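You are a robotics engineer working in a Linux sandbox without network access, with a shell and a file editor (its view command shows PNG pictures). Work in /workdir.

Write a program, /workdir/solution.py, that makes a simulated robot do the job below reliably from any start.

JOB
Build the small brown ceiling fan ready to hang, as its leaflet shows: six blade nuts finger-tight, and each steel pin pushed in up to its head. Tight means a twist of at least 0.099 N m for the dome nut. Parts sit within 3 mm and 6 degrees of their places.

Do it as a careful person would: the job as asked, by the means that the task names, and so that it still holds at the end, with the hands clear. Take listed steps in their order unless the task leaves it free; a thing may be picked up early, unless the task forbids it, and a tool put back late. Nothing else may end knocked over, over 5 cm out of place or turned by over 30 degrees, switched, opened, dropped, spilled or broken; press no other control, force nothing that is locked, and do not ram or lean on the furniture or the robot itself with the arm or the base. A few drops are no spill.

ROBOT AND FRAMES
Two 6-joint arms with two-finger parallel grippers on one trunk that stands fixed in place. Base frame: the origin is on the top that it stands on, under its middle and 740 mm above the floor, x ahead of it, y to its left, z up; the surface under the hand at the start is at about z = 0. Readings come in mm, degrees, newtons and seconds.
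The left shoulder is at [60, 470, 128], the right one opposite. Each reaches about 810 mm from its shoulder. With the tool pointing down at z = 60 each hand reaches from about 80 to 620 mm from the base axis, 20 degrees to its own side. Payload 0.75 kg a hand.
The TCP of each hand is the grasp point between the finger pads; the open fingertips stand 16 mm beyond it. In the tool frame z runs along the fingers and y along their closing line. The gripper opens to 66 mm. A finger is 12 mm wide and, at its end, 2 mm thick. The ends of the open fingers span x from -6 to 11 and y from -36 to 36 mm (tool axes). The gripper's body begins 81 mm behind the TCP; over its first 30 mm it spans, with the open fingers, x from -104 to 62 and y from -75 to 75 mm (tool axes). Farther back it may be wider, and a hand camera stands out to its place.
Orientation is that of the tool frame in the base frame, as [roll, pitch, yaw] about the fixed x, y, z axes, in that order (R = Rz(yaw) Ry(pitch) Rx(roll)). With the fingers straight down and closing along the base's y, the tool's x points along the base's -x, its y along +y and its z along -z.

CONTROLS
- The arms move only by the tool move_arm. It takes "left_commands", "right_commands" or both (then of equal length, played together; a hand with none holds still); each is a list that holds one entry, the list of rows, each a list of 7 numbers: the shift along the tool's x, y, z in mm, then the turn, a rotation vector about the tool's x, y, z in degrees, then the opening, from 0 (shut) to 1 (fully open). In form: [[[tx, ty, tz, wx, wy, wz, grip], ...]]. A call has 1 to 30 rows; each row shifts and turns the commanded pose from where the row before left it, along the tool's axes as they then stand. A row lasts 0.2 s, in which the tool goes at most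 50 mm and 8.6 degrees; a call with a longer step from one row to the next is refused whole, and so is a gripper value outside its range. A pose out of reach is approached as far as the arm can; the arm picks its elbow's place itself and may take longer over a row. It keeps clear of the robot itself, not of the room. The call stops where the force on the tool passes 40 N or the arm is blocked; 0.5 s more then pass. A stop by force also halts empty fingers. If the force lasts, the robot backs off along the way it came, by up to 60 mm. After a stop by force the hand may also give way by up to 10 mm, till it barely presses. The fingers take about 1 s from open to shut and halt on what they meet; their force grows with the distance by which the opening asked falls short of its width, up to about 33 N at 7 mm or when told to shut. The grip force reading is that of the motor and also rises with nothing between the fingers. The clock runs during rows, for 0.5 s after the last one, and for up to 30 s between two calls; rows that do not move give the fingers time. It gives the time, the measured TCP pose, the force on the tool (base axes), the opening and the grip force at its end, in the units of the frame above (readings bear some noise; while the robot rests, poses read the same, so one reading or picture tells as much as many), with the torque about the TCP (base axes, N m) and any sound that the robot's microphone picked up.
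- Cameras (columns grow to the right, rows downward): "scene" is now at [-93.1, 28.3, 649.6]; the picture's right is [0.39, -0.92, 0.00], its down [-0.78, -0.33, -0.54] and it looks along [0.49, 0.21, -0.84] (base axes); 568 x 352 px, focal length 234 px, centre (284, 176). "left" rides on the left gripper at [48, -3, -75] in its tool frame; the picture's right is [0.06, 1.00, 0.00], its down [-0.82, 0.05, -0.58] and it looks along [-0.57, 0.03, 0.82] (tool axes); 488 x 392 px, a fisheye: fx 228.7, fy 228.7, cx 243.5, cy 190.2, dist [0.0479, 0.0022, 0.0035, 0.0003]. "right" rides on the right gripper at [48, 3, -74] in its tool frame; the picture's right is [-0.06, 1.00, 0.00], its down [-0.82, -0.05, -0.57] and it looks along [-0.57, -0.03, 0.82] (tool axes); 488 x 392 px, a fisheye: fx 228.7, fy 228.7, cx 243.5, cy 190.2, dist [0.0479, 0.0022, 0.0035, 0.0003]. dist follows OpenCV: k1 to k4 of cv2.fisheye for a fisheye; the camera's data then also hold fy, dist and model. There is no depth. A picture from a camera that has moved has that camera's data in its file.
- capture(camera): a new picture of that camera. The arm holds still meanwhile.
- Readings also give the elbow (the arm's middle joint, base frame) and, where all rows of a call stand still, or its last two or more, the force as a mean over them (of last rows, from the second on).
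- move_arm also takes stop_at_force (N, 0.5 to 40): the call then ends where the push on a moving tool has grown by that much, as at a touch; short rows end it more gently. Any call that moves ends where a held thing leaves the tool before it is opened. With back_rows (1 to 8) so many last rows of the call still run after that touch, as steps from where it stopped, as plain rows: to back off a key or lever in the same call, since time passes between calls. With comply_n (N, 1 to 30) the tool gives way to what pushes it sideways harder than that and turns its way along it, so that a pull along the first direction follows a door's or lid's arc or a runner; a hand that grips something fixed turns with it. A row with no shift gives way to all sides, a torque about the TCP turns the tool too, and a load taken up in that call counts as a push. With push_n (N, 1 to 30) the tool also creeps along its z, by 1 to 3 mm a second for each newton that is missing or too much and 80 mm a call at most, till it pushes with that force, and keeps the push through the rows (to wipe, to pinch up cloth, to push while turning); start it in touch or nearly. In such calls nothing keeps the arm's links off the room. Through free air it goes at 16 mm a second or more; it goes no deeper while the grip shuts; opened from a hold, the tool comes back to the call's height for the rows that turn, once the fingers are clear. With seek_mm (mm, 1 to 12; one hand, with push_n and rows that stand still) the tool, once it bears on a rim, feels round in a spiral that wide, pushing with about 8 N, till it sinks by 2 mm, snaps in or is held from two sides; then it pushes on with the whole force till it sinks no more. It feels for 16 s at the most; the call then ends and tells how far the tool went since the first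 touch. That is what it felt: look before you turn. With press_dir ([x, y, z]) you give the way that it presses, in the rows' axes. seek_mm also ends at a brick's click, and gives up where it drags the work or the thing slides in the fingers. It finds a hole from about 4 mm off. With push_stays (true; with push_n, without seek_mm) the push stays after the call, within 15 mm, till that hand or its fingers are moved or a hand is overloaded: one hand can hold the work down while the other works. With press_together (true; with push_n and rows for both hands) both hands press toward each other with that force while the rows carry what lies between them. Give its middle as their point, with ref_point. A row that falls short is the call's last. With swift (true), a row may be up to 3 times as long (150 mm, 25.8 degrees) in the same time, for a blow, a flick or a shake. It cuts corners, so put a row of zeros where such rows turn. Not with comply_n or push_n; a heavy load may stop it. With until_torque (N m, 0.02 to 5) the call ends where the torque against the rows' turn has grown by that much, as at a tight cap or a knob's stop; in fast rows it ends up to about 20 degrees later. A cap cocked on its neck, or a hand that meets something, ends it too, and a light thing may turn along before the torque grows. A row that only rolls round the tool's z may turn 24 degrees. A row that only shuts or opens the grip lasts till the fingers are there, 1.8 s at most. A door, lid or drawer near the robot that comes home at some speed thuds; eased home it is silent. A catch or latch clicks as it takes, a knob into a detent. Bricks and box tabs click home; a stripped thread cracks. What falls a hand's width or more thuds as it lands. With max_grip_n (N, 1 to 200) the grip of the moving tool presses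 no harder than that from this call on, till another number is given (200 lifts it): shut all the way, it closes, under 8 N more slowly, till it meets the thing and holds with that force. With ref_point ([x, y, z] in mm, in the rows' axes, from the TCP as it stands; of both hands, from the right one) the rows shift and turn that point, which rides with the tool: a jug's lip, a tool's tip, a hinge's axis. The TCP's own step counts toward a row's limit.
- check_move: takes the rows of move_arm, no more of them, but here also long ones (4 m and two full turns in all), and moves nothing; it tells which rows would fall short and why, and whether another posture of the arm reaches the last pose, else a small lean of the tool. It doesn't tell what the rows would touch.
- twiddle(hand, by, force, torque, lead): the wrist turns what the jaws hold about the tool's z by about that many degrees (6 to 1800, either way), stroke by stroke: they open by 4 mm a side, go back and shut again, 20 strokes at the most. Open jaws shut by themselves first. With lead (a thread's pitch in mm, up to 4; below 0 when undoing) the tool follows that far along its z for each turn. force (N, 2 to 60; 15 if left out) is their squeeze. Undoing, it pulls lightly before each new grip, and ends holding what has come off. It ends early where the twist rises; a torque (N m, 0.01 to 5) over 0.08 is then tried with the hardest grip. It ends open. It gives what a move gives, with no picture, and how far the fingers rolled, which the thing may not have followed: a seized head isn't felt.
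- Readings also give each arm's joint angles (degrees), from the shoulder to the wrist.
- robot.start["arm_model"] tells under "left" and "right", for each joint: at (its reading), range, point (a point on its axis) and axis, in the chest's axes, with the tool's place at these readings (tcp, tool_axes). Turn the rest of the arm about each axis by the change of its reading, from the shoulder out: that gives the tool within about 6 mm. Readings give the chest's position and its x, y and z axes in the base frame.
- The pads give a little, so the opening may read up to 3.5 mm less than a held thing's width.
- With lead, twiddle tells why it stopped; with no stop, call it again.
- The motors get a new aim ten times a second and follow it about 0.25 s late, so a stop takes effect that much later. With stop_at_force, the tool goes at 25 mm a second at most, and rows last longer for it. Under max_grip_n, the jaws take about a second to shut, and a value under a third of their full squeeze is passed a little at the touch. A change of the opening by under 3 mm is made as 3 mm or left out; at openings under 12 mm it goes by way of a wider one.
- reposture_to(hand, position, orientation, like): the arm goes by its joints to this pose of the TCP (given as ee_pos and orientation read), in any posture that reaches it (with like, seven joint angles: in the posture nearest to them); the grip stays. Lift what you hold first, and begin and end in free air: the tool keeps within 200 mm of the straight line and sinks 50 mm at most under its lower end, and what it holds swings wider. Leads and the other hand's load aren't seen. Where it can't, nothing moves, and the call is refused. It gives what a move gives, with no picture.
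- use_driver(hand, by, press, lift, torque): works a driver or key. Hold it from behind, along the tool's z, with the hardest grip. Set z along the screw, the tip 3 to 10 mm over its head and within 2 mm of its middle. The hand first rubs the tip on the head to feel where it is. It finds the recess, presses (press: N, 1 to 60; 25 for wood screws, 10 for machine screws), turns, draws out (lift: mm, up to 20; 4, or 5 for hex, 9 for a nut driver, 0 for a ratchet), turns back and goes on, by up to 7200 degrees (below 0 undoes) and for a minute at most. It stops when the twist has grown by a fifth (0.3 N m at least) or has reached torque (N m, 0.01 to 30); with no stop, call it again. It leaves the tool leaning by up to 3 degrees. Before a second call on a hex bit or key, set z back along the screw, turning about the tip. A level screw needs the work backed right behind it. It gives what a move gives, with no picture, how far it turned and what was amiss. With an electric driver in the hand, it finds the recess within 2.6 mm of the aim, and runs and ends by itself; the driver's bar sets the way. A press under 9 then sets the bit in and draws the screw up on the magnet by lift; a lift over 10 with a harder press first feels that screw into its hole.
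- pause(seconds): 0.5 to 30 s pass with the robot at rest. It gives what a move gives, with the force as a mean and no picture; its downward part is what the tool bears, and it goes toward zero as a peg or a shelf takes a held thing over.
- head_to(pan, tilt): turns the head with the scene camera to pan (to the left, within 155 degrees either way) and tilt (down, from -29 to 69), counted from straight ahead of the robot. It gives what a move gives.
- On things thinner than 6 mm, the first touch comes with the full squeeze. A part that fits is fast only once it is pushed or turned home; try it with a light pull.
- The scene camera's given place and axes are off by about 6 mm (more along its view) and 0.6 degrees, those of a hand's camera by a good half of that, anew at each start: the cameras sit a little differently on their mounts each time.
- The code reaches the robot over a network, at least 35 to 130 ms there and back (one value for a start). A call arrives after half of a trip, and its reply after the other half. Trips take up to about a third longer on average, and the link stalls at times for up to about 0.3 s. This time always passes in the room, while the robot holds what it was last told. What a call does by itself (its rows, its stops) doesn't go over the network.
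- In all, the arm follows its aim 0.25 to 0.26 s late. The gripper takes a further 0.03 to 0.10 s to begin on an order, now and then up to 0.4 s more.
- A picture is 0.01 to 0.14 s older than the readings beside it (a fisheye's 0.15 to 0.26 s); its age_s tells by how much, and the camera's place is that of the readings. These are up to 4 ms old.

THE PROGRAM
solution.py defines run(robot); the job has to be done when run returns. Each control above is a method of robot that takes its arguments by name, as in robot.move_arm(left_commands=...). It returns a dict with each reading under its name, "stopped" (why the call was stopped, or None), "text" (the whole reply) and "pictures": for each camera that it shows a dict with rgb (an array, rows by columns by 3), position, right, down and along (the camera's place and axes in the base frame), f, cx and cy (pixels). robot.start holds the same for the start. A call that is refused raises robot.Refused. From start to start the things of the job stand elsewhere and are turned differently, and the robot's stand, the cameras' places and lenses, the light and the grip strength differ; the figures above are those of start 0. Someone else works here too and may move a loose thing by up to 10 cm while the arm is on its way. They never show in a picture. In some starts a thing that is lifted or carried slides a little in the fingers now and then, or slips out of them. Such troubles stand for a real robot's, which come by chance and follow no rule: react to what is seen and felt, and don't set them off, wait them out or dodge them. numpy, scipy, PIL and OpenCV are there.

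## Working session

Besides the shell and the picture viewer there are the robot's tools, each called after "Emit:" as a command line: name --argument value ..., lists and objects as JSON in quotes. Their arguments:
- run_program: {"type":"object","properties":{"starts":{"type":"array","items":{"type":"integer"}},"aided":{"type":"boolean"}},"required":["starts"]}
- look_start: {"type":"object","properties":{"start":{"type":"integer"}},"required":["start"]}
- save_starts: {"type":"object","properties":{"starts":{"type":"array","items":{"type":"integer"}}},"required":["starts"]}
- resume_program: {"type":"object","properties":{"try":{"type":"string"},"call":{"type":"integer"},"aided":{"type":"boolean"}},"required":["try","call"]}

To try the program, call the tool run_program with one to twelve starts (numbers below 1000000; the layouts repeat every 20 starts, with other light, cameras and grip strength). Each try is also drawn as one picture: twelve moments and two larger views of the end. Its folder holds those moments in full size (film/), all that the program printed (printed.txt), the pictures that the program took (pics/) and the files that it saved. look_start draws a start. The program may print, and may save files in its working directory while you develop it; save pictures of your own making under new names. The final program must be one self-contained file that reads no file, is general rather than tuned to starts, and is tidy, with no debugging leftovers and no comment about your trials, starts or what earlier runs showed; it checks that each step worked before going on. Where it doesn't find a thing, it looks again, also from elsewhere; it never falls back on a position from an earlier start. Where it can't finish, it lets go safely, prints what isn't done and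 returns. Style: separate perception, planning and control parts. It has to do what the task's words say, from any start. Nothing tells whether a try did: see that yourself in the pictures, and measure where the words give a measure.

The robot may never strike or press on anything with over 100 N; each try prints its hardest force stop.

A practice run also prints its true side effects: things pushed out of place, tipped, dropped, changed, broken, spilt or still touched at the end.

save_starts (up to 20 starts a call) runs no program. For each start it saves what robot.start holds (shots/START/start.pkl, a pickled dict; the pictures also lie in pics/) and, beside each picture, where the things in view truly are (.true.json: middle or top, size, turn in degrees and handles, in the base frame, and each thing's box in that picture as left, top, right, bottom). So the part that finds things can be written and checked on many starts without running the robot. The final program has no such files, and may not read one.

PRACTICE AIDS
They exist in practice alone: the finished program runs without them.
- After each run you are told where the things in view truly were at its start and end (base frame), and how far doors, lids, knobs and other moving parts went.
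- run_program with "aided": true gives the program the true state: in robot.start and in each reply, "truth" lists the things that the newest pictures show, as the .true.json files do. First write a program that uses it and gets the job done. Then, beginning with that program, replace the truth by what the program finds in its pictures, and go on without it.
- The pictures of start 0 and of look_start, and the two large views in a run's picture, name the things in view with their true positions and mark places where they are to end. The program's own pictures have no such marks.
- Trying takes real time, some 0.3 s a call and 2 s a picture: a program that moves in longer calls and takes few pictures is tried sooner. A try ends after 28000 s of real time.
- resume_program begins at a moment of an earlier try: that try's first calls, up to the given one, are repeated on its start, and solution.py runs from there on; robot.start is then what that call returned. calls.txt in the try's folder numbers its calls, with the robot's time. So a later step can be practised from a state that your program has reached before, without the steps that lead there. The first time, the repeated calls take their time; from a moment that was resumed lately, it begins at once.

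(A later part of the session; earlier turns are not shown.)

```bash
cd /workdir; cat src/i_survey.py; cat src/h_control.py
```

```text
# ======================================================================================
# The job: first getting to know the table and the arms
# ======================================================================================

# Yaw, lean and distance of the views of a landmark; and places of the table, from the motor, with those of their views
ROUND_THE_MOTOR = ((-40, 0, 300), (80, 0, 260), (20, 30, 290), (0, 45, 300), (-60, 30, 230), (-100, 45, 290),
                   (-140, 15, 260), (-180, 0, 240))
FROM_THE_RIGHT = ((40, 0, 300), (-40, 15, 250), (40, 30, 260), (100, 30, 280), (140, 0, 220))
OVER_THE_TABLE = ((100, 40, 220, -160, 15), (90, -70, 230, -120, 15), (0, -260, 310, -80, 30), (-130, -130, 280, -80, 15),
                  (130, -80, 240, -40, 15), (160, 50, 230, -20, 15), (150, 180, 230, -20, 15), (10, 150, 230, -20, 15),
                  (-110, 210, 260, -60, 0), (100, 270, 230, -100, 30), (40, 290, 260, 40, 30))
UNSEEN = [(Lump(brick((130, 560), (-500, 540), (0, 75)), 200), np.eye(4))]


def ranked(yaw, lean, yaws=range(-180, 180, 20), leans=(0, 15, 30, 45)):
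    """Tool attitudes in the order of their nearness to the wanted one."""
    return sorted(itertools.product(yaws, leans), key=lambda a: abs(wrap(a[0] - yaw)) + 2.5 * abs(a[1] - lean))


class Workshop:
    """The two arms and what they know of the table."""

    def __init__(self, robot):
        self.robot = robot
        self.left, self.right = Arm(robot, "left"), Arm(robot, "right")
        self.room = Room([arm.chain.shoulder for arm in (self.left, self.right)])
        self.motor, self.glances, self.lost = None, 0, []

    def move(self, arm, q, extra=()):
        """Take an arm to a posture along a free route."""
        obstacles = self.room.obstacles([arm.hold and arm.hold.thing], extra)
        width = arm.width if arm.hold else max(arm.width, arm.grip * FULL_OPENING)
        arm.travel(arm.planner.route(arm.q, q, obstacles, width, arm.hold and arm.hold.skin))

    def go_home(self, arm):
        if not arm.at_home:
            self.move(arm, arm.home)

    def look_at(self, arm, target, reach, attitudes, extra=()):
        """A picture of a place from the first attitude that can be had, or None."""
        obstacles = self.room.obstacles(extra=extra)
        for further in (0, 50, -50, 110):
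            for q in arm.planner.vantages(target, reach + further, attitudes, obstacles, arm.width):
                self.move(arm, q, extra=extra)
                return arm.look()
        return None

    def find_fingers(self, arm):
        picture = self.robot.start["pictures"][arm.side]
        for _ in range(3):
            found = fit_fingers(picture, arm.calibration.given_mount, arm.tint)
            if found.support > 0.8:
                return arm.calibration.see_fingers(found)
            arm.open_to(FULL_OPENING)
            arm.line(arm.tool @ turn(z=25))
            picture = arm.look().shot[0]

    def sight_landmark(self, arm, view, kind):
        """Improve an arm's calibration by a picture of its landmark."""
        calibration, q = arm.calibration, view.shot[1]
        found = fit(kind.mesh, [(calibration.landmark(), 2 * calibration.doubt(q))], [view], keep=3)
        if found.support > 0.55 and found.count > 120:
            calibration.see_landmark(q, view.T, found)

    def overview(self):
        """Find the motor and the boards behind the parts with the head's camera."""
        picture = self.robot.start["pictures"]["scene"]
        for pan in (10, 35, -15, None):
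            view = View(picture, given_pose(picture))
            found = detect(MOTOR, [view], [], 1)
            if found:
                self.motor = Thing(MOTOR, level(found[0].T))
                self.motor.fitted = self.motor.firm = True
                self.room.things.append(self.motor)
                return view
            if pan is not None:
                self.robot.head_to(pan=pan, tilt=55)
                picture = self.robot.capture(camera="scene")["pictures"]["scene"]
        raise Trouble("the motor is not to be seen")

    def survey(self):
        arm, room = self.left, self.room
        room.things, room.holders, room.boards = [], [], []
        scene = self.overview()
        unknown = UNSEEN + [(lump, shift(-20)) for lump, _ in find_backdrop(scene)]
        unknown += [(Lump(drum((45, -20), (45, 215)), 100), found.T) for found in detect(ROD, [scene], [self.motor], 2)]
        views = self.calibrate(arm, self.motor, ROUND_THE_MOTOR, unknown)
        self.motor.T = drilled(arm.calibration.landmark(), SPINDLE_BORES, views, (0, 120, 240))
        for x, y, reach, yaw, lean in OVER_THE_TABLE:
            views.append(self.look_at(arm, self.motor.T[:3, 3] + (x, y, 0), reach, ranked(yaw, lean), unknown))
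        views = [view for view in views if view]
        for kind, count in KIT.items():
            if kind.paint != BROWN and not room.boards:
                room.boards = find_backdrop(self.trued(scene))
            self.admit(kind, detect(kind, views, room.things, count, fixtures=room.fixtures + room.boards))
        for kind, count in KIT.items():
            while len(room.loose(kind)) < count and self.search(kind):
                pass
        return views

    def trued(self, view):
        """The head's view, with its pose set right by the things that are known."""
        whole = sum((t.kind.mesh.at(t.T) for t in self.room.things), Mesh())
        error = fit(whole, [(np.eye(4), spread([6, 6, 12, 1, 1, 1], view.T, np.eye(4)))], [view])
        view.T = inv(error.T) @ view.T
        return view

    def calibrate(self, arm, landmark, sides, unknown):
        """Find an arm's errors by looking at a thing from several sides. Gives the views."""
        self.find_fingers(arm)
        arm.calibration.anchor, views = landmark.T, []
        target = apply(landmark.T, landmark.kind.core.mean(0))
        for yaw, lean, reach in sides:
            view = self.look_at(arm, target, reach, ranked(yaw, lean), unknown)
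            if view:
                self.sight_landmark(arm, view, landmark.kind)
                views.append(view)
        if len(arm.calibration.sightings) < 0.6 * len(sides):
            raise Trouble(f"the {arm.side} hand's camera does not make out the {landmark.kind.name}")
        return [arm.view_of(*view.shot) for view in views]

    def call_right_arm(self):
        """Calibrate the right arm on the blade that lies nearest to it, or else on the motor."""
        arm, calibration = self.right, self.right.calibration
        self.go_home(self.left)
        if not calibration.sightings:
            landmark = min(self.room.loose(BLADE) + [self.motor], key=lambda t: t.T[1, 3])
            try:
                self.calibrate(arm, landmark, FROM_THE_RIGHT, UNSEEN)
            except Trouble:
                calibration.sightings.clear()
                raise
            calibration.base = landmark.T @ inv(calibration.landmark()) @ calibration.base
            if landmark is not self.motor:
                self.true_heading(arm, landmark.middle)

    def true_heading(self, arm, about):
        """Turn an arm's frame about a known point until it has the motor in the right direction."""
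        motor = self.motor
        view = self.look_at(arm, motor.middle, 260, ranked(60, 30), UNSEEN)
        found = view and fit(MOTOR.mesh, [on_table(motor.T, 5, 2, 1.5)], [view], blockers_of(self.room.others(motor)), 3)
        if found and convincing(found, MOTOR):
            yaw = wrap(heading(motor.T[:3, 3] - about) - heading(found.T[:3, 3] - about))
            arm.calibration.base = turned(arm.calibration.base, yaw, about)

    def glance(self, spot, reach, lean, unseen):
        """A picture of a spot, from a new side each time, by the arm on whose side it lies. It comes in a list."""
        arm = self.right if spot[1] < -170 else self.left
        if arm is self.right:
            self.call_right_arm()
        else:
            self.go_home(self.right)
        self.glances, arm.grip = self.glances + 1, arm.grip if arm.hold else 1.0
        view = self.look_at(arm, spot, reach, ranked(137.5 * self.glances, lean), unseen)
        return [view] if view else []

    def search(self, kind, near=None):
        """Look for a part that is missing: first round the place where it was, then all over the table."""
        room, views, phantoms, unseen = self.room, [], [], UNSEEN
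        spots = [self.motor.T[:3, 3] + (x, y, 0) for x, y, *_ in OVER_THE_TABLE + ((0, -430),)]
        if near is not None:
            spots = [near * (1, 1, 0)] * 2 + sorted(spots, key=lambda spot: np.linalg.norm(spot - near))
            unseen = unseen + [(Lump(drum((120, 0), (120, 2 * kind.radius + 15)), 100), pose(spots[0]))]
        for spot in spots:
            fresh = self.glance(spot, 270, 15, unseen)
            views += fresh
            if fresh and len(views) > 1:
                area = around(spot, 120 + kind.radius)
                for guess in detect(kind, views[-3:], room.things + phantoms, 2, area, room.fixtures + room.boards, True):
                    found = self.confirm(kind, guess.T, fresh)
                    if found:
                        return self.admit(kind, found, near is not None)
                    phantoms.append(Thing(kind, guess.T))
        return []

    def confirm(self, kind, T, views):
        """Make sure of a part, and of the way it lies, from close by."""
        room, middle = self.room, apply(T, kind.middle)
        unseen = [(Lump(drum((kind.radius, 0), (kind.radius, middle[2] + kind.radius)), 100), shift(*middle[:2]))]
        for _ in range(3):
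            views = views + self.glance(middle, 130 + 1.5 * kind.radius, 20, unseen)
        found = detect(kind, views, room.things, 1, around(middle, 15 + 1.3 * kind.radius), room.fixtures, True)
        return [f for f in found if f.count > 80 and f.support > 0.6 * kind.clarity]

    def admit(self, kind, results, confirmed=False):
        things = [Thing(kind, found.T, confirmed) for found in results]
        self.room.things += things
        self.room.holders += [lump for found in results for lump in found.holder]
        return things


# ======================================================================================
# Control of one arm
# ======================================================================================

class Arm:
    """Moves an arm by its calibrated pose, and takes its pictures.

    Weight and friction hold each joint until its aim is some way ahead of it. The arm keeps that lead in its commands,
    on the side toward which the joint is to go. What its model lacks, as under a load, it learns as a bias.
    """

    FRICTION, FRICTION_PER_NM = np.array([0.14, 0.22, 0.42, 0.15, 0.21, 0.18]), np.array([0, 0.06, 0, 0, 0, 0])
    SAG, SAG_PER_NM = np.array([0, 0.18, 0, 0, 0, 0]), np.array([0, 0.09, 0.1, 0.6, 0.33, 0])
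    SCATTER, WRIST_STIFFNESS = 0.14, 0.135

    def __init__(self, robot, side):
        self.robot, self.side = robot, side
        self.chain = Chain(robot.start, side)
        picture = robot.start["pictures"][side]
        self.calibration = Calibration(self.chain, inv(read_pose(robot.start, side)) @ given_pose(picture))
        self.planner = Planner(self.calibration)
        self.tint = View(picture, given_pose(picture)).table_colour()
        self.grip = 1.0
        self.carry(None)
        self.note(robot.start)
        self.guess_aim()
        self.home = self.q.copy()

    def carry(self, hold):
        self.hold, self.bias = hold, np.zeros(6)
        self.doubt = np.full(6, 0.1 if hold is None else 0.5 if hold.thing.kind is ROD else 0.15) ** 2

    def note(self, reply):
        self.reply = reply
        joints = self.chain.angles(reply[self.side + "_joint angles"])
        self.q = self.chain.solve(read_pose(reply, self.side), joints)
        if self.q is None:
            self.q = joints
        self.width = reply[self.side + "_gripper_width"]

    @property
    def tool(self):
        return self.calibration.tool(self.q)

    @property
    def at_home(self):
        return np.abs(self.q - self.home).max() < 5

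    def lead(self, q, sides=0):
        loads = self.chain.loads(q)
        friction = self.FRICTION + self.FRICTION_PER_NM * np.abs(loads)
        return sides * friction - self.SAG - self.SAG_PER_NM * loads + self.bias

    def guess_aim(self):
        """The robot has set the aim itself, to where the arm was."""
        self.aim, self.sure = self.q + np.clip(0, self.lead(self.q, -1), self.lead(self.q, 1)), False

    def fix_aim(self):
        """Give the guessed aim as a pose, so that the steps of later rows add to a known one."""
        T = self.chain.tool(self.aim)
        angles = Rotation.from_matrix(T[:3, :3]).as_euler("xyz", degrees=True)
        with contextlib.suppress(self.robot.Refused):
            self.note(self.robot.reposture_to(hand=self.side, position=T[:3, 3].tolist(), orientation=angles.tolist(),
                                              like=self.chain.readings(self.aim)))
            self.sure = not self.reply["stopped"]

    def view_of(self, picture, q, width):
        tool = self.calibration.tool(q)
        view = View(picture, tool @ self.calibration.mount(), self.tint)
        view.mask_fingers(tool, width)
        view.shot = picture, q, width
        return view

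    def look(self):
        return self.view_of(self.robot.capture(camera=self.side)["pictures"][self.side], self.q, self.width)

    def send(self, aims, rest=2, **options):
        """Command the aims in turn, one row each; tells whether the arm was stopped on the way."""
        rows, ends, last = [], [], self.chain.tool(self.aim)
        for aim in list(aims) + [aims[-1] if len(aims) else self.aim] * rest:
            goal = self.chain.tool(aim)
            step = difference(last, goal)
            n = int(max(np.linalg.norm(step[:3]) / 48, np.linalg.norm(step[3:]) / 8.4)) + 1
            parts = [blend(last, goal, k / n) for k in range(n + 1)]
            rows += [[*map(float, difference(a, b)), float(self.grip)] for a, b in zip(parts, parts[1:])]
            ends += [aim] * n
            last = goal
        for k in range(0, len(rows), 30):
            self.note(self.robot.move_arm(**{self.side + "_commands": [rows[k:k + 30]]}, **options))
            self.aim = ends[k:k + 30][-1]
            if self.reply["stopped"] or any("out of reach" in key for key in self.reply):
                self.guess_aim()
                return True
        return False

    def follow(self, path, rest=1, touching=False, **options):
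        """Go through postures. Unless the hand may be touching something, a stop is a trouble."""
        path = np.vstack([self.q, path])
        spans = np.ptp(path, axis=0)
        due, sides, aims = path[0], np.zeros(6), []
        for q in path[1:]:
            moving = (np.abs(q - due) > 0.02) & (spans > 0.12)
            sides = np.where(moving, np.sign(q - due), sides)
            if not aims:
                aims.append(due + self.lead(due, sides))
            due = np.where(moving, q, due)
            aims.append(due + self.lead(due, sides))
        stopped = self.send(aims, rest, **options)
        if stopped and not touching:
            raise Trouble(f"the {self.side} arm was stopped: {self.reply['stopped'] or 'out of reach'}")
        if not touching:
            self.learn(due - self.q, spans)
        return stopped

    def learn(self, short, spans):
        """Adjust the bias of the joints that moved by how far they fell short."""
        moved_, noise = spans > 0.25, (1.2 * self.SCATTER) ** 2
        self.doubt = self.doubt + 0.02 ** 2 + min(0.002 * spans.max(), 0.1) ** 2
        self.doubt = np.where(moved_, np.maximum(self.doubt, short ** 2 / 6 - noise), self.doubt)
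        gain = moved_ * self.doubt / (self.doubt + noise)
        self.bias, self.doubt = np.clip(self.bias + gain * short, -1.5, 1.5), (1 - gain) * self.doubt

    def travel(self, route):
        if not self.sure:
            self.fix_aim()
        for a, b in zip(route, route[1:]):
            tools = [self.chain.tool(q) for q in np.linspace(a, b, 9)]
            steps = np.array([difference(A, B) for A, B in zip(tools, tools[1:])])
            rows = 8 * max(np.linalg.norm(steps[:, :3], axis=1).max() / 40,
                           np.linalg.norm(steps[:, 3:], axis=1).max() / 7.8)
            self.follow([a + (b - a) * s for s in eased(rows)], rest=1 if b is route[-1] else 0)

    def postures(self, goal, step):
        start, q, path = self.tool, self.q, []
        for s in eased(max(distance(start, goal) / step, np.linalg.norm(difference(start, goal)[3:]) / 4)):
            q = self.calibration.solve(blend(start, goal, s), q)
            if q is None:
                raise Trouble("a pose is out of reach")
            path.append(q)
        return path

    def line(self, goal, step=12.0, **options):
        return self.follow(self.postures(goal, step), **options)

    def settle(self, goal, point, away, within=0.5, slack=0.7, tries=7):
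        """Bring a point that rides with the tool to its place, with some slack along the way away from it."""
        weights = np.diag([1, 1, 1, 0.8, 0.8, 0.5])
        weights[:3, :3] -= slack * np.outer(unit(away), unit(away))

        def miss(q):
            T = self.calibration.tool(q)
            return weights @ np.r_[apply(goal, point) - apply(T, point), rotvec(goal[:3, :3] @ T[:3, :3].T)]

        error = np.zeros(6)
        for k in range(tries):
            before, error = error, miss(self.q)
            off = np.linalg.norm(error[:3])
            if off < within * (1 + 0.15 * k) and np.linalg.norm(error[3:]) < 0.4 + within:
                break
            if k > 1 and off > 3.5 and before[:3] @ error[:3] > 3.5 ** 2:
                raise Trouble(f"the {self.side} hand is held back")
            J = np.array([(error - miss(self.q + step)) / 0.01 for step in 0.01 * np.eye(6)]).T
            self.follow([self.q + self.cheapest_step(J, error)])
        return np.linalg.norm(miss(self.q)[:3])

    def cheapest_step(self, J, error):
        """The joints' step against an error. A joint stays put if its friction would add more error than it saves."""
        best = (np.inf, None)
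        for chosen in list(itertools.product((False, True), repeat=6))[1:]:
            k, step = np.array(chosen), np.zeros(6)
            step[k] = np.linalg.solve(J[:, k].T @ J[:, k] + 0.01 * np.eye(k.sum()), J[:, k].T @ error)
            cost = ((error - J @ step) ** 2).sum() + ((J[:, k] * self.SCATTER) ** 2).sum()
            best = min(best, (cost, step), key=lambda pair: pair[0])
        return best[1]

    def relax(self):
        """Stop pressing: aim at where the arm is."""
        self.send([self.q + self.lead(self.q)], rest=0)

    def roll(self, angle, width=None, rate=24.0, rest=0, **options):
        """Turn the last joint alone, after setting the fingers. Tells whether it was stopped."""
        rows, n = [], int(abs(angle) / rate) + 1
        if width is not None:
            self.grip = width / FULL_OPENING
            rows.append([0.0] * 6 + [self.grip])
        rows += [[0.0] * 5 + [float(angle / n), self.grip]] * n + [[0.0] * 6 + [self.grip]] * rest
        self.note(self.robot.move_arm(**{self.side + "_commands": [rows]}, **options))
        self.aim = self.aim + angle * np.eye(6)[5]
        if self.reply["stopped"]:
            self.guess_aim()
        return bool(self.reply["stopped"])

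    @property
    def twist(self):
        """The torque with which the last joint drives, friction included, in N m."""
        return self.WRIST_STIFFNESS * (self.aim[5] - self.q[5])

    def open_to(self, width, **options):
        self.grip = float(np.clip(width / FULL_OPENING, 0, 1))
        self.send([], rest=1, **options)
        return self.width


def eased(rows):
    """Fractions of a way, one for each row, that start and end gently."""
    n = int(np.ceil(rows))
    speeds = np.ones(max(n, 1)) if n < 4 else np.r_[0.35, 0.7, np.ones(n - 2), 0.65, 0.3]
    return np.cumsum(speeds) / speeds.sum()
```

```bash
cd /workdir; cat src/b_parts.py; cat src/g_grasps.py
```

```text
# ======================================================================================
# The parts of the kit and the shape of the hand
# ======================================================================================

BROWN, STEEL, BRASS, BLACK, CREAM, SHADE = range(6)

DECK, STUD_TOP, STUD_RADIUS, STUD_SIDE = 72.0, 88.5, 68.48, 22.25
COLLAR, SPINDLE_TOP = 110.0, 138.0
PLATE, ROD_LENGTH, PIN_LENGTH = 6.4, 190.0, 38.0
ROD_HOLES, SHACKLE_HOLES = (15.0, 177.0), (15.0, 50.0)
SPINDLE_BORES, ROD_BORES = [(COLLAR + ROD_HOLES[0], 7.5)], list(zip(ROD_HOLES, (14, 10)))
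FINGERTIP, FULL_OPENING = 16.0, 66.0


def drum(*levels, sides=16):
    """Corners of a convex turned lump, from (radius, height) pairs."""
    a = np.arange(sides) * 2 * np.pi / sides
    return np.vstack([np.c_[r * np.cos(a), r * np.sin(a), z + 0 * a] for r, z in levels])


def brick(xs, ys, zs):
    return np.array([(x, y, z) for x in xs for y in ys for z in zs], float)


def mirrored(points):
    return np.array([(x, side * y, z) for x, y, z in points for side in (-1, 1)], float)


def cross_hole(height, barrel, paint=SHADE):
    return sum((hole(3.2, paint, barrel).at(shift(z=height) @ turn(x=a)) for a in (90, -90)), Mesh())


class Kind:
    """A kind of part: its looks, the convex lumps that it fills, its symmetry about z and how clearly it shows."""

    def __init__(self, name, paint, mesh, lumps, core, period=0, clarity=1.0):
        self.name, self.paint, self.mesh, self.period, self.clarity = name, paint, mesh, period, clarity
        self.lumps = [Lump(points) for points in lumps]
        self.core = np.array(core, float)
        self.skin = np.vstack([lump.skin for lump in self.lumps])
        self.middle = (self.skin.min(0) + self.skin.max(0)) / 2
        self.radius = np.linalg.norm(self.skin - self.middle, axis=1).max()


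def stud_pairs():
    """Seats of the blades in the motor's frame."""
    return [turn(z=a) @ shift(STUD_RADIUS, 0, DECK) for a in (180, 300, 60)]


def make_motor():
    mesh = lathe([(0, 30), (66, 30), (70, 58), (88, 64), (88, DECK), (50, DECK), (50, 86), (30, 95), (12, 98),
                  (12, COLLAR), (0, COLLAR)], BROWN, 48).keep(lambda p: p[:, 2] > 62)
    mesh += lathe([(0, COLLAR), (7.5, COLLAR), (7.5, SPINDLE_TOP - 1.7), (5.8, SPINDLE_TOP), (0, SPINDLE_TOP)],
                  STEEL, 24) + cross_hole(COLLAR + ROD_HOLES[0], 7.5)
    lumps = [drum((74.5, 0), (74.5, 62), sides=32), drum((88.3, 62), (88.3, DECK), sides=32),
             drum((50, DECK), (50, 86), (30, 95), (12, 98)), drum((12, 98), (12, COLLAR)),
             drum((7.5, COLLAR), (7.5, SPINDLE_TOP))]
    height = STUD_TOP - DECK
    stud = lathe([(0, 0), (3.75, 0), (3.75, height - 1), (2.75, height), (0, height)], STEEL, 12)
    for seat in stud_pairs():
        for y in (-STUD_SIDE, STUD_SIDE):
            mesh += stud.at(seat @ shift(y=y))
            lumps.append(apply(seat @ shift(y=y), drum((3.75, 0), (3.75, height), sides=8)))
    return Kind("motor", BROWN, mesh, lumps, drum((80, DECK), (55, 74), (25, 90), sides=9), 120)


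def make_blade():
    plate = brick((-11.8, 14), (-33, 33), (0, PLATE))
    neck = mirrored([(12, 10.5, 0), (12, 10.5, 5), (25.5, 10.5, 16.5), (59, 10.5, 16.5), (104, 10.5, 6.6),
                     (104, 10.5, 0)])
    rim = [(60, 30), (70, 36), (209, 40), (225, 34), (232, 12)]
    vane = mirrored([(x, y, z) for x, y in rim for z in (0, 1)] + [(62, 10, 5.5), (228, 10, 5.5)])
    mesh = hull(plate, BROWN) + hull(neck, BROWN) + hull(vane, BROWN)
    for side in (-1, 1):
        mesh += hole(4.1, SHADE).at(shift(0, side * STUD_SIDE, PLATE))
        mesh += mark([(x, 6 * side + y, 5.5) for x, y in ((125, -1.35), (212, -1.35), (212, 1.35), (125, 1.35))],
                     EZ, BRASS)
    core = mirrored([(0, 12, 4), (0, 29, 4), (25, 4, 9), (45, 4, 9)] + [(x, 26, 2) for x in range(75, 226, 30)])
    return Kind("blade", BROWN, mesh, [plate, neck, vane], core, 360)


def make_nut():
    dome = [(6.25 * np.cos(a), 8.75 + 6.25 * np.sin(a)) for a in np.linspace(0, np.pi / 2, 7)]
    mesh = lathe([(0, 0), (7.5, 0), (7.5, 8.7), (0, 8.7)], BRASS, 6) + lathe([(0, 8.7)] + dome, BRASS, 16)
    return Kind("nut", BRASS, mesh, [drum((7.5, 0), (7.5, 8.7), (3.5, 15), sides=8)],
                drum((3, 5), (2, 10), sides=3), 60)


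def make_rod():
    mesh = lathe([(0, 0), (14, 0), (14, 36), (10, 36), (10, ROD_LENGTH - 1.5), (8.5, ROD_LENGTH), (0, ROD_LENGTH)],
                 BROWN) + cross_hole(ROD_HOLES[0], 14) + cross_hole(ROD_HOLES[1], 10, STEEL)
    return Kind("rod", BROWN, mesh, [drum((14, 0), (14, 36)), drum((10, 36), (10, ROD_LENGTH))],
                [(0, 0, z) for z in range(10, 190, 17)], 180)


def make_pin():
    """The pin's origin is under its head, and z runs to its point."""
    mesh = lathe([(0, -9.5), (5.4, -9.5), (6.25, -8.65), (6.25, 0), (3, 0), (3, 34.7), (0.8, PIN_LENGTH),
                  (0, PIN_LENGTH)], STEEL, 16)
    lumps = [drum((6.25, -9.5), (6.25, 0), sides=8), drum((3, 0), (3, PIN_LENGTH), sides=6)]
    return Kind("pin", STEEL, mesh, lumps, [(0, 0, z) for z in (-7, -5, -3, 5, 13, 21, 29)])


def make_bell():
    mesh = lathe([(42, 0), (45, 0), (33, 43), (17, 52), (17, 66), (11, 66), (11, 49), (31, 41), (42, 0)], BROWN)
    return Kind("bell canopy", BROWN, mesh, [drum((45, 0), (33, 43), (17, 52)), drum((17, 52), (17, 66))],
                drum((36, 14), (29, 40), (15, 58), sides=6))


def make_ring():
    mesh = lathe([(11, 0), (18, 0), (18, 12), (11, 12), (11, 0)], CREAM).plain()
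    face = mark(drum((18.05, 0), sides=32), EZ, CREAM) + mark(drum((11.03, 0), sides=32)[::-1], EZ, CREAM)
    mesh += face.at(shift(z=12)) + face.at(turn(x=180))
    return Kind("trim ring", CREAM, mesh, [drum((18, 0), (18, 12))], drum((14.5, 10), sides=8))


def make_cup():
    mesh = lathe([(11, 0), (17, 0), (17, 12), (44, 38.6), (44, 54), (41, 54), (41, 39), (14.6, 13.6), (11, 13.6),
                  (11, 0)], BROWN)
    return Kind("cup canopy", BROWN, mesh, [drum((17, 0), (17, 12)), drum((17, 12), (44, 38.6), (44, 54))],
                drum((38, 48), (24, 26), sides=8))


def make_shackle():
    mesh = lathe([(0, 0), (14, 0), (14, 29.5), (0, 29.5)], STEEL) + cross_hole(SHACKLE_HOLES[0], 14)
    for side in (-1, 1):
        mesh += box((-12, 12), (10.5 * side, 14 * side), (29, 61), STEEL)
        slope = hull(mirrored([(side * x, 14, z) for x, z in ((0, 29), (14, 29), (14, 42), (0, 31))]), STEEL)
        mesh += slope.keep(lambda p: abs(p[:, 0]) > 1)
        for y in (-14, 10.5):
            mesh += hole(3.2, SHADE).at(shift(0, side * y, SHACKLE_HOLES[1]) @ turn(x=90 * side))
    lumps = [drum((14, 0), (14, 29)), brick((-14, 14), (-14, 14), (29, 42)), brick((-12, 12), (-14, 14), (42, 61))]
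    return Kind("shackle", STEEL, mesh, lumps, drum((7, 34), (9, 46), (11, 58), sides=4), 180, 0.7)


def make_reel():
    half = [(4.3, 9.5), (13, 9.5), (15, 8.2), (15, 6), (11, 2.2)]
    profile = [(r, -z) for r, z in half] + half[::-1] + [(4.3, -9.5)]
    return Kind("reel", BLACK, lathe(profile, BLACK, 24), [drum((15, -9.5), (15, 9.5))],
                drum((8, -4), (8, 4), sides=4))


MOTOR, BLADE, NUT, ROD, PIN = make_motor(), make_blade(), make_nut(), make_rod(), make_pin()
BELL, RING, CUP, SHACKLE, REEL = make_bell(), make_ring(), make_cup(), make_shackle(), make_reel()

KIT = {BLADE: 3, ROD: 1, BELL: 1, CUP: 1, RING: 1, REEL: 1, PIN: 3, NUT: 6, SHACKLE: 1}

# The ways in which each part may rest: its pose over the table, the turn that repeats it, and the lumps of its holder
RESTS = {kind: [(np.eye(4), kind.period, [])] for kind in (MOTOR, BLADE, BELL, CUP, RING, SHACKLE, NUT)}
RESTS[ROD] = [(shift(z=10), 180, [Lump(brick((-23, 23), (-23, 23), (0, 10))), Lump(drum((7, 10), (7, 38)))])]
RESTS[PIN] = [(shift(z=14.3) @ turn(x=90), 360,
               [Lump(brick((-22, 22), (-40, 11), (0, 8))), Lump(brick((-6.5, 6.5), (-31, -6), (8, 14.5)))])]
RESTS[REEL] = [(shift(z=23) @ turn(x=90), 180, [Lump(brick((-19, 19), (-16, 16), (0, 13)))])]

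# The further ways in which a part may lie after a fall
FALLS = {kind: [(shift(z=z) @ turn(*angles), period, []) for z, angles, period in ways] for kind, ways in {
    ROD: [(0, (0, 0), 180), (14.9, (91.5, 0), 360)], PIN: [(6.22, (95.35, 0), 360)],
    REEL: [(9.5, (0, 0), 0), (15, (90, 0), 180)], SHACKLE: [(14, (90, 0), 360), (14, (0, 90), 360)],
    NUT: [(6.5, (90, 0), 360)], RING: [(18, (90, 0), 180)], CUP: [(13.9, (55, 0), 360)]}.items()}


def bare_rests(kind):
    """The poses in which a part rests without a holder, the best for taking it up first."""
    return [T for T, _, holder in RESTS[kind] + FALLS.get(kind, []) if not holder]


# A finger's sections along the tool's z: z, x from and to, y from and to (beyond half the opening)
FINGER = np.array([(16, -1, 9.8, 0, 2), (0, -6.6, 12.5, 1.4, 9), (-38, -20, 20, 5, 27), (-53, -26, 29, 6.5, 35),
                   (-62, -24, 26, 2, 40), (-79, -20, 20, 0, 42)], float)
FINGER_EDGES = np.array([(9.6, -0.15, 15.8), (-0.8, -0.15, 16), (-26, 6.7, -54.9), (18.3, 6.1, -38.2),
                         (21, 28.9, -45.2)])
HAND_BODY = [brick((-18, 18), (-76, 76), (-103, -79)), brick((18, 62), (-23, 23), (-100, -78)),
             brick((-106, -18), (-23, 23), (-138, -98)), drum((38, -103), (38, -200), sides=10)]


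def finger_corners(width, side):
    return np.array([(x, side * (y + width / 2), z) for z, x0, x1, y0, y1 in FINGER
                     for x, y in ((x0, y0), (x1, y0), (x1, y1), (x0, y1))]).reshape(-1, 4, 3)


# ======================================================================================
# Planning: how to hold a part so that it can be taken at one place and left at another
# ======================================================================================

APPROACH, LAYING_AREA = 45.0, (90, 560, -160, 515)
SQUEEZE = {NUT: 10, REEL: 15}
PINCHED, PINCH_WIDE, PINCH_EDGE, PINCH_TILT = 38.0, FULL_OPENING - 10, 5.5, 9.0


class Grasp:
    """A way to hold a part whose width between the pads is known.

    The tool has a yaw and a lean in the part's frame, and a spin about its own z. The point lies depth beyond its TCP
    and pad along its x. A grasp that does not mount is good for moving the part on the table only.
    """

    def __init__(self, point, yaw, lean, depth, width, cost, mounts=True, pad=4.0, slack=12.0, spin=0.0):
        self.point, self.T = point, pose(point, pointing(yaw, lean)) @ turn(z=spin) @ shift(-pad, 0, -depth)
        self.width, self.opening, self.cost, self.mounts = width, width + slack, cost, mounts


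def tips_over(height, lean):
    """The height of the fingertips' middle when their lower corner is at that height."""
    return height + 5.2 * abs(np.sin(np.radians(lean)))


def both_ways(*leans):
    return [sign * lean for lean in leans for sign in (1, -1)]


GRASPS = {
    BLADE: [Grasp((50, 0, tips_over(3, lean)), yaw, lean, 16, 21, abs(lean) / 30 + yaw / 180, yaw == 0, slack=16)
            for yaw in (0, 180) for lean in [0] + both_ways(10, 20, 30)],
    NUT: [Grasp((0, 0, 1.8), 0, 0, 16, 13, 0, pad=0)]
    + [Grasp((0, 0, tips_over(1.2, lean)), 0, lean, 14.5, 14.2, 0.3 + abs(lean) / 100, False, slack=7)
       for lean in (10, 20, 25, 30, 35, 42, 49, 55, -20, -35, -45)],
    ROD: [Grasp((0, 0, 170), 90, lean, 6, 20, abs(lean - 12) / 40) for lean in (0, 12, 24)],
    PIN: [Grasp((1.5, 0, -5), 0, lean, 16, 12.5, cost, slack=10) for lean, cost in ((120, 0), (126, 0), (133, 1))],
    BELL: [Grasp((0, 0, 60.5), 0, lean, 9, 34, abs(lean - 60) / 40 if lean > 0 else 0.8)
           for lean in (52, 60, 68, -48, -56)]
    + [Grasp((0, 0, tips_over(54, lean)), 0, lean, 16, 34, 0.3, False) for lean in (0, 25)],
    RING: [Grasp((0, 0, 8), 0, lean, 13, 36, abs(lean - 54) / 40) for lean in (44, 50, 54, 57)]
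    + [Grasp((0, 0, tips_over(1.5, lean)), 0, lean, 16, 36, 0.3, False) for lean in (0, 25, -25)],
    CUP: [Grasp((8 * np.sign(lean), side * 42, 44), 0, lean, 16, 4, abs(lean - 45) / 40 if lean > 0 else 0.8)
          for side in (-1, 1) for lean in (35, 45, 55, -40)]
    + [Grasp((0, 42, 41), 0, 0, 16, 4, 0.3, False)],
    SHACKLE: [Grasp((0, 0, 50), 0, lean, 9, 28, abs(lean - 35) / 40, abs(lean) > 15)
              for lean in (0, 25, 35, 45, 55, -25, -40)],
    REEL: [Grasp((0, 0, 0), 0, lean, 11, 30, abs(lean - 55) / 80) for lean in (45, 55, 65, -46, -60)],
}


def rescue_grasps(height, yaws, depth, width, leans=(), slack=12.0):
    """Grasps for a part that lies on its side: from above, leaning either way."""
    return [Grasp((0, 0, height), yaw, lean, depth, width, 1 + abs(abs(lean) - 90) / 60, False, slack=slack)
            for yaw in yaws for lean in both_ways(65, 90, 115) + list(leans)]


GRASPS[NUT] += rescue_grasps(5, [0], 14, 14.2, both_ways(77, 103), 7)
GRASPS[NUT] += [Grasp((0, 0, 7.5), 0, 90, 13.5, 15, 1.5, False, slack=7, spin=spin) for spin in (90, -90)]
GRASPS[ROD] += [grasp for z in (65, 90, 115) for grasp in rescue_grasps(z, [90], 11, 20, (50, -45), 10)]
GRASPS[PIN] += rescue_grasps(-5, [0], 14, 12.5, slack=9) + rescue_grasps(20, [0], 14.5, 6, slack=10)
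GRASPS[RING] += rescue_grasps(6, [0], 10, 36)
GRASPS[SHACKLE] += rescue_grasps(22, [0, 90], 10, 28, (45, 55, -42), 10)
GRASPS[REEL] += rescue_grasps(0, [0], 11, 30, (0, 25, -25))


class Place:
    """A pose at which a part is taken or left; turns about its z by the period do as well (0: by any angle).

    The way leads out of a fit, in the room's axes. A part that lies free has none.
    """

    def __init__(self, T, period, way=None):
        self.T, self.period, self.way = T, period, way


class Stance:
    """A grasp at a place: the poses of part and tool, the way out for the two, and the way back for the hand alone."""

    def __init__(self, grasp, T, way, back, cost):
        self.grasp, self.T, self.tool, self.way, self.back, self.cost = grasp, T, T @ grasp.T, way, back, cost


def reachable_stances(planner, kind, place, grasp, near):
    points, margins = hand_skin(grasp.opening)
    step = 5 if kind is NUT and place.period and not grasp.mounts else place.period or 15
    for flip, angle in itertools.product((0, 180) if kind is REEL else (0,), np.arange(0, 360, step)):
        T = place.T @ turn(x=flip) @ turn(z=angle)
        tool = T @ grasp.T
        roll = abs(angle_between(tool[:3, 1], EZ) - 90)
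        if tool[2, 2] > 0 or place.way is None and roll > 8 or (apply(tool, points)[:, 2] - margins).min() < -1.5:
            continue
        up, rear = APPROACH * EZ, -APPROACH * tool[:3, 2]
        ways = [(up, rear), (up, up), (3 * EZ + rear, rear)] if place.way is None else [(place.way, rear)]
        for rank, (way, back) in enumerate(ways[:1 if tool[2, 2] < -0.999 else 3]):
            postures = [planner.posture(moved(tool, step)) for step in (0 * way, way, back)]
            if all(q is not None for q in postures):
                cost = np.mean([planner.strain(q) for q in postures]) * 2 + planner.length(postures[0], near) / 1500
                yield Stance(grasp, T, way, back, cost + roll / 30 + 0.3 * rank)


def best_stance(planner, kind, places, grasp, obstacles, near, carrying=True):
    """The cheapest stance with a free way for the open hand and for the loaded one, or None."""
    best, load = None, apply(inv(grasp.T), kind.skin)
    options = [s for place in places for s in reachable_stances(planner, kind, place, grasp, near)]
    for s in sorted(options, key=lambda s: s.cost):
        if best and s.cost >= best.cost:
            break
        away = moved(s.tool, s.way)
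        gap = planner.least_gap([s.tool, moved(s.tool, s.back)], obstacles, grasp.opening)
        if gap >= 0:
            gap = min(gap, planner.least_gap([s.tool, away], obstacles, grasp.width))
        loaded = [blend(s.tool, away, 0.2), away] if places[0].way is None and kind is not ROD else [away]
        if gap >= 0 and (not carrying or planner.least_gap(loaded, obstacles, grasp.width, load) >= 0):
            s.cost += 2 * ramp(gap, 8, 0) ** 2
            best = s if best is None or s.cost < best.cost else best
    return best


def plan_transfer(planner, kind, start, ends, obstacles, near):
    """The stances in which to take a part and to leave it at one of the ends, or None."""
    best, least = None, np.inf
    for grasp in sorted(GRASPS[kind], key=lambda g: g.cost):
        if grasp.cost + 0.5 < least and (grasp.mounts or ends[0].way is None):
            first = best_stance(planner, kind, [start], grasp, obstacles, near)
            last = first and best_stance(planner, kind, ends, grasp, obstacles, planner.posture(first.tool))
            if last and grasp.cost + first.cost + last.cost < least:
                best, least = (first, last), grasp.cost + first.cost + last.cost
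    return best


def stances_at(planner, kind, places, obstacles, near, grasps=None):
    """The best stance for each grasp that can be had at one of the places."""
    for grasp in GRASPS[kind] if grasps is None else grasps:
        options = (best_stance(planner, kind, [place], grasp, obstacles, near) for place in places)
        yield from itertools.islice(filter(None, options), 1)


def ways_to_take(planner, thing, obstacles, near):
    return stances_at(planner, thing.kind, [Place(thing.T, thing.kind.period)], obstacles, near)


def plan_shove(planner, thing, obstacles, length=60.0):
    """How the shut fingertips can push a part into the open: the tool's first pose and its way, or None."""
    skin, itself, options = apply(thing.T, thing.kind.skin), Obstacles(lumps_of([thing])), []
    for way in drum((1, 0), sides=24):
        gaps = [obstacles.gap(skin + s * way, np.zeros(len(skin)), 40, False) for s in np.linspace(0, length, 9)]
        if min(gaps) > min(gaps[0] - 1, 2) and lies_in(thing.middle + length * way, LAYING_AREA):
            options.append((gaps[-1], way))
    for _, way in sorted(options, key=lambda option: -option[0]):
        for lean, yaw, behind in itertools.product((0, 20, 35, 50), range(0, 360, 30), (6, 12)):
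            tips = thing.middle - way * (((thing.middle - skin) @ way).max() + behind)
            tips[2] = tips_over(max(skin[:, 2].min(), 0) + 0.2 * np.ptp(skin[:, 2]), lean) + 1
            tool = pose(tips, pointing(heading(way) + yaw, lean)) @ shift(-4, 0, -FINGERTIP)
            path = [tool @ shift(z=-APPROACH), tool, moved(tool, (length + behind) * way)]
            if (planner.least_gap(path[:2], itself, 0) > 0
                    and planner.least_gap(path + [path[2] @ shift(z=-APPROACH)], obstacles, 0) > 0):
                return tool, (length + behind) * way
    return None


def pinching(bore, attitude, edge, width):
    """The tool's pose for a pinch of that width, with the far fingertip that short of a bore's line.

    The tool is tilted, so that the near finger covers the pin's head while the far one lets its point pass.
    """
    R = pointing(*attitude)
    side = np.sign(R[1, 1])
    far = bore @ pose((0, -14, 0), R) @ shift(z=-edge)
    return far @ turn(x=side * PINCH_TILT) @ shift(-4.4, side * width / 2, -FINGERTIP)


def pinch_attitude(planner, bore, lean, obstacles):
    """The yaw and lean in which to pinch a pin: near the wanted lean, with the camera on the upper side if need be."""
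    costs, leans = {}, (0, 5, 10, 20, 35, 45, 55, 65, 72)
    for attitude in [(180, -angle) for angle in leans] + [(0, angle) for angle in leans]:
        tools = [pinching(bore, attitude, PINCH_EDGE + back, PINCH_WIDE) for back in (0, APPROACH)]
        gap = min(planner.least_gap(tools, obstacles, FULL_OPENING),
                  planner.least_gap([pinching(bore, attitude, PINCH_EDGE, PINCHED)], obstacles, PINCHED + 18))
        if gap >= 0:
            strain = sum(planner.strain(planner.posture(tool)) for tool in tools)
            costs[attitude] = strain + abs(abs(attitude[1]) - lean) / 20 + (attitude[0] == 0) / 2 + ramp(gap, 4, 0)
    if not costs:
        raise Trouble("the pin cannot be reached to press it home")
    return min(costs, key=costs.get)


def lies_in(point, area):
    return area[0] < point[0] < area[1] and area[2] < point[1] < area[3]


def free_spots(kind, rest, lumps, near, area=LAYING_AREA, cell=5.0):
    """Places at which a part may be laid down in a resting pose, the roomiest first."""
    low = np.array(area[::2])
    grid = np.ones(((np.array(area[1::2]) - low) / cell).astype(int)[::-1], np.uint8)
    grid[[0, -1]] = grid[:, [0, -1]] = 0
    for lump, T in lumps:
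        if apply(T, lump.corners)[:, 2].min() < 130:
            blank(grid, (apply(T, lump.corners)[:, :2] - low) / cell, 1)
    clearance = cell * cv2.distanceTransform(grid, cv2.DIST_L2, 5)
    points = brick(np.arange(area[0], area[1], 10), np.arange(area[2], area[3], 10), [0])
    lying, scores = tilt_of(rest) > 45, []
    period = kind.period if kind.period > 60 or lying else 0
    yaws = range(-135, 181, 45) if lying else (0, -25, 25, -50, 50, -90, 90) if period else (0,)
    for yaw in yaws:
        outline = thinned(apply(turn(z=yaw) @ rest, kind.skin)[:, :2], 12)
        gaps = lookup(clearance, (points[:, None, :2] + outline - low) / cell).min(1)
        score = np.minimum(gaps, 60) - np.linalg.norm(points[:, :2] - near[:2], axis=1) / 25 - abs(yaw) / (40 if lying else 10)
        scores.append(np.where(gaps > 10, score, -np.inf))
    scores = np.array(scores)
    while np.isfinite(scores.max()):
        i, k = np.unravel_index(scores.argmax(), scores.shape)
        yield Place(pose(points[k]) @ turn(z=yaws[i]) @ rest, period)
        scores[i, np.linalg.norm(points - points[k], axis=1) < 35] = -np.inf


class Joint:
    """How a part goes onto its host. The seat, the way out of it and the peek are in the host's frame.

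    The two begin to hold each other at that depth along the way, with the tip of the part leading. At the peek the
    camera sees both. The play is the covariance of the seated part's pose, and the side, a yaw and a lean of the
    tool, is the one from which the result is best checked. A pin is best pinched with the tool at that lean, at which
    the far finger meets no corner of the host that would twist it.
    """

    def __init__(self, kind, host, seat, period, depth, peek, play, way=EZ, tip=0.0, side=None, lean=0):
        self.kind, self.host, self.seat, self.period, self.depth = kind, host, seat, period, depth
        self.peek, self.play, self.way, self.tip, self.side = np.array(peek, float), play, way, tip * EZ, side
        self.short, self.lean = depth - 4 if kind is NUT else 0, lean

    def place(self, host, reach=None):
        """Where the part is carried to, with the way to the height of the peek, or by that reach."""
        return Place(host.T @ moved(self.seat, self.short * self.way), self.period,
                     (reach or self.peek @ self.way - self.short) * host.T[:3, :3] @ self.way)


def blade_joint(seat):
    play = spread([0.6, 0.6, 0.6, 1, 5, 1], shift(x=14), np.eye(4))
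    return Joint(BLADE, MOTOR, seat, 360, STUD_TOP - DECK, seat[:3, :3] @ (-28, 0, 30), play)


def nut_joint(seat, side):
    seat = seat @ shift(0, side * STUD_SIDE, PLATE)
    return Joint(NUT, MOTOR, seat, 0, STUD_TOP - DECK - PLATE, 34 * EZ, spread([0.3, 0.3, 0.5, 1, 1, 20]))


def socket_joint(kind, host, z, side):
    play = spread([0.3, 0.3, 0.2, 0.4, 0.4, 3], shift(z=14), np.eye(4))
    return Joint(kind, host, shift(z=z), 180, 28, 44 * EZ, play, side=side)


def sleeve_joint(kind, z, bore=0.0):
    play = spread([0.7, 0.7, 0.3, 1, 1, 0.1])
    return Joint(kind, ROD, shift(z=z), 0, ROD_LENGTH - z - bore, (ROD_LENGTH - z + 16) * EZ, play, tip=bore)


def pin_joint(host, z, lean):
    play = spread([0.3, 0.3, 0.5, 1.5, 1.5, 0.1])
    seat = shift(0, 14, z) @ turn(x=90)
    return Joint(PIN, host, seat, 0, PIN_LENGTH, (0, 52, -5), play, EY, PIN_LENGTH, (0, 45), lean)


BLADE_JOINTS = [(blade_joint(seat), [nut_joint(seat, side) for side in (-1, 1)]) for seat in stud_pairs()]
HANGER_JOINTS = [
    socket_joint(ROD, MOTOR, COLLAR, (-90, 45)), pin_joint(ROD, ROD_HOLES[0], 45),
    sleeve_joint(BELL, -13, 49), sleeve_joint(RING, 53), sleeve_joint(CUP, 65),
    socket_joint(SHACKLE, ROD, ROD_HOLES[1] - SHACKLE_HOLES[0], (-90, 45)),
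    pin_joint(SHACKLE, SHACKLE_HOLES[0], 72),
    Joint(REEL, SHACKLE, shift(z=SHACKLE_HOLES[1]) @ turn(x=90), 0, 26, 42 * EZ, spread([0.4, 0.4, 0.7, 1, 1, 0.1]),
          side=(0, 45)),
    pin_joint(SHACKLE, SHACKLE_HOLES[1], 0)]
```

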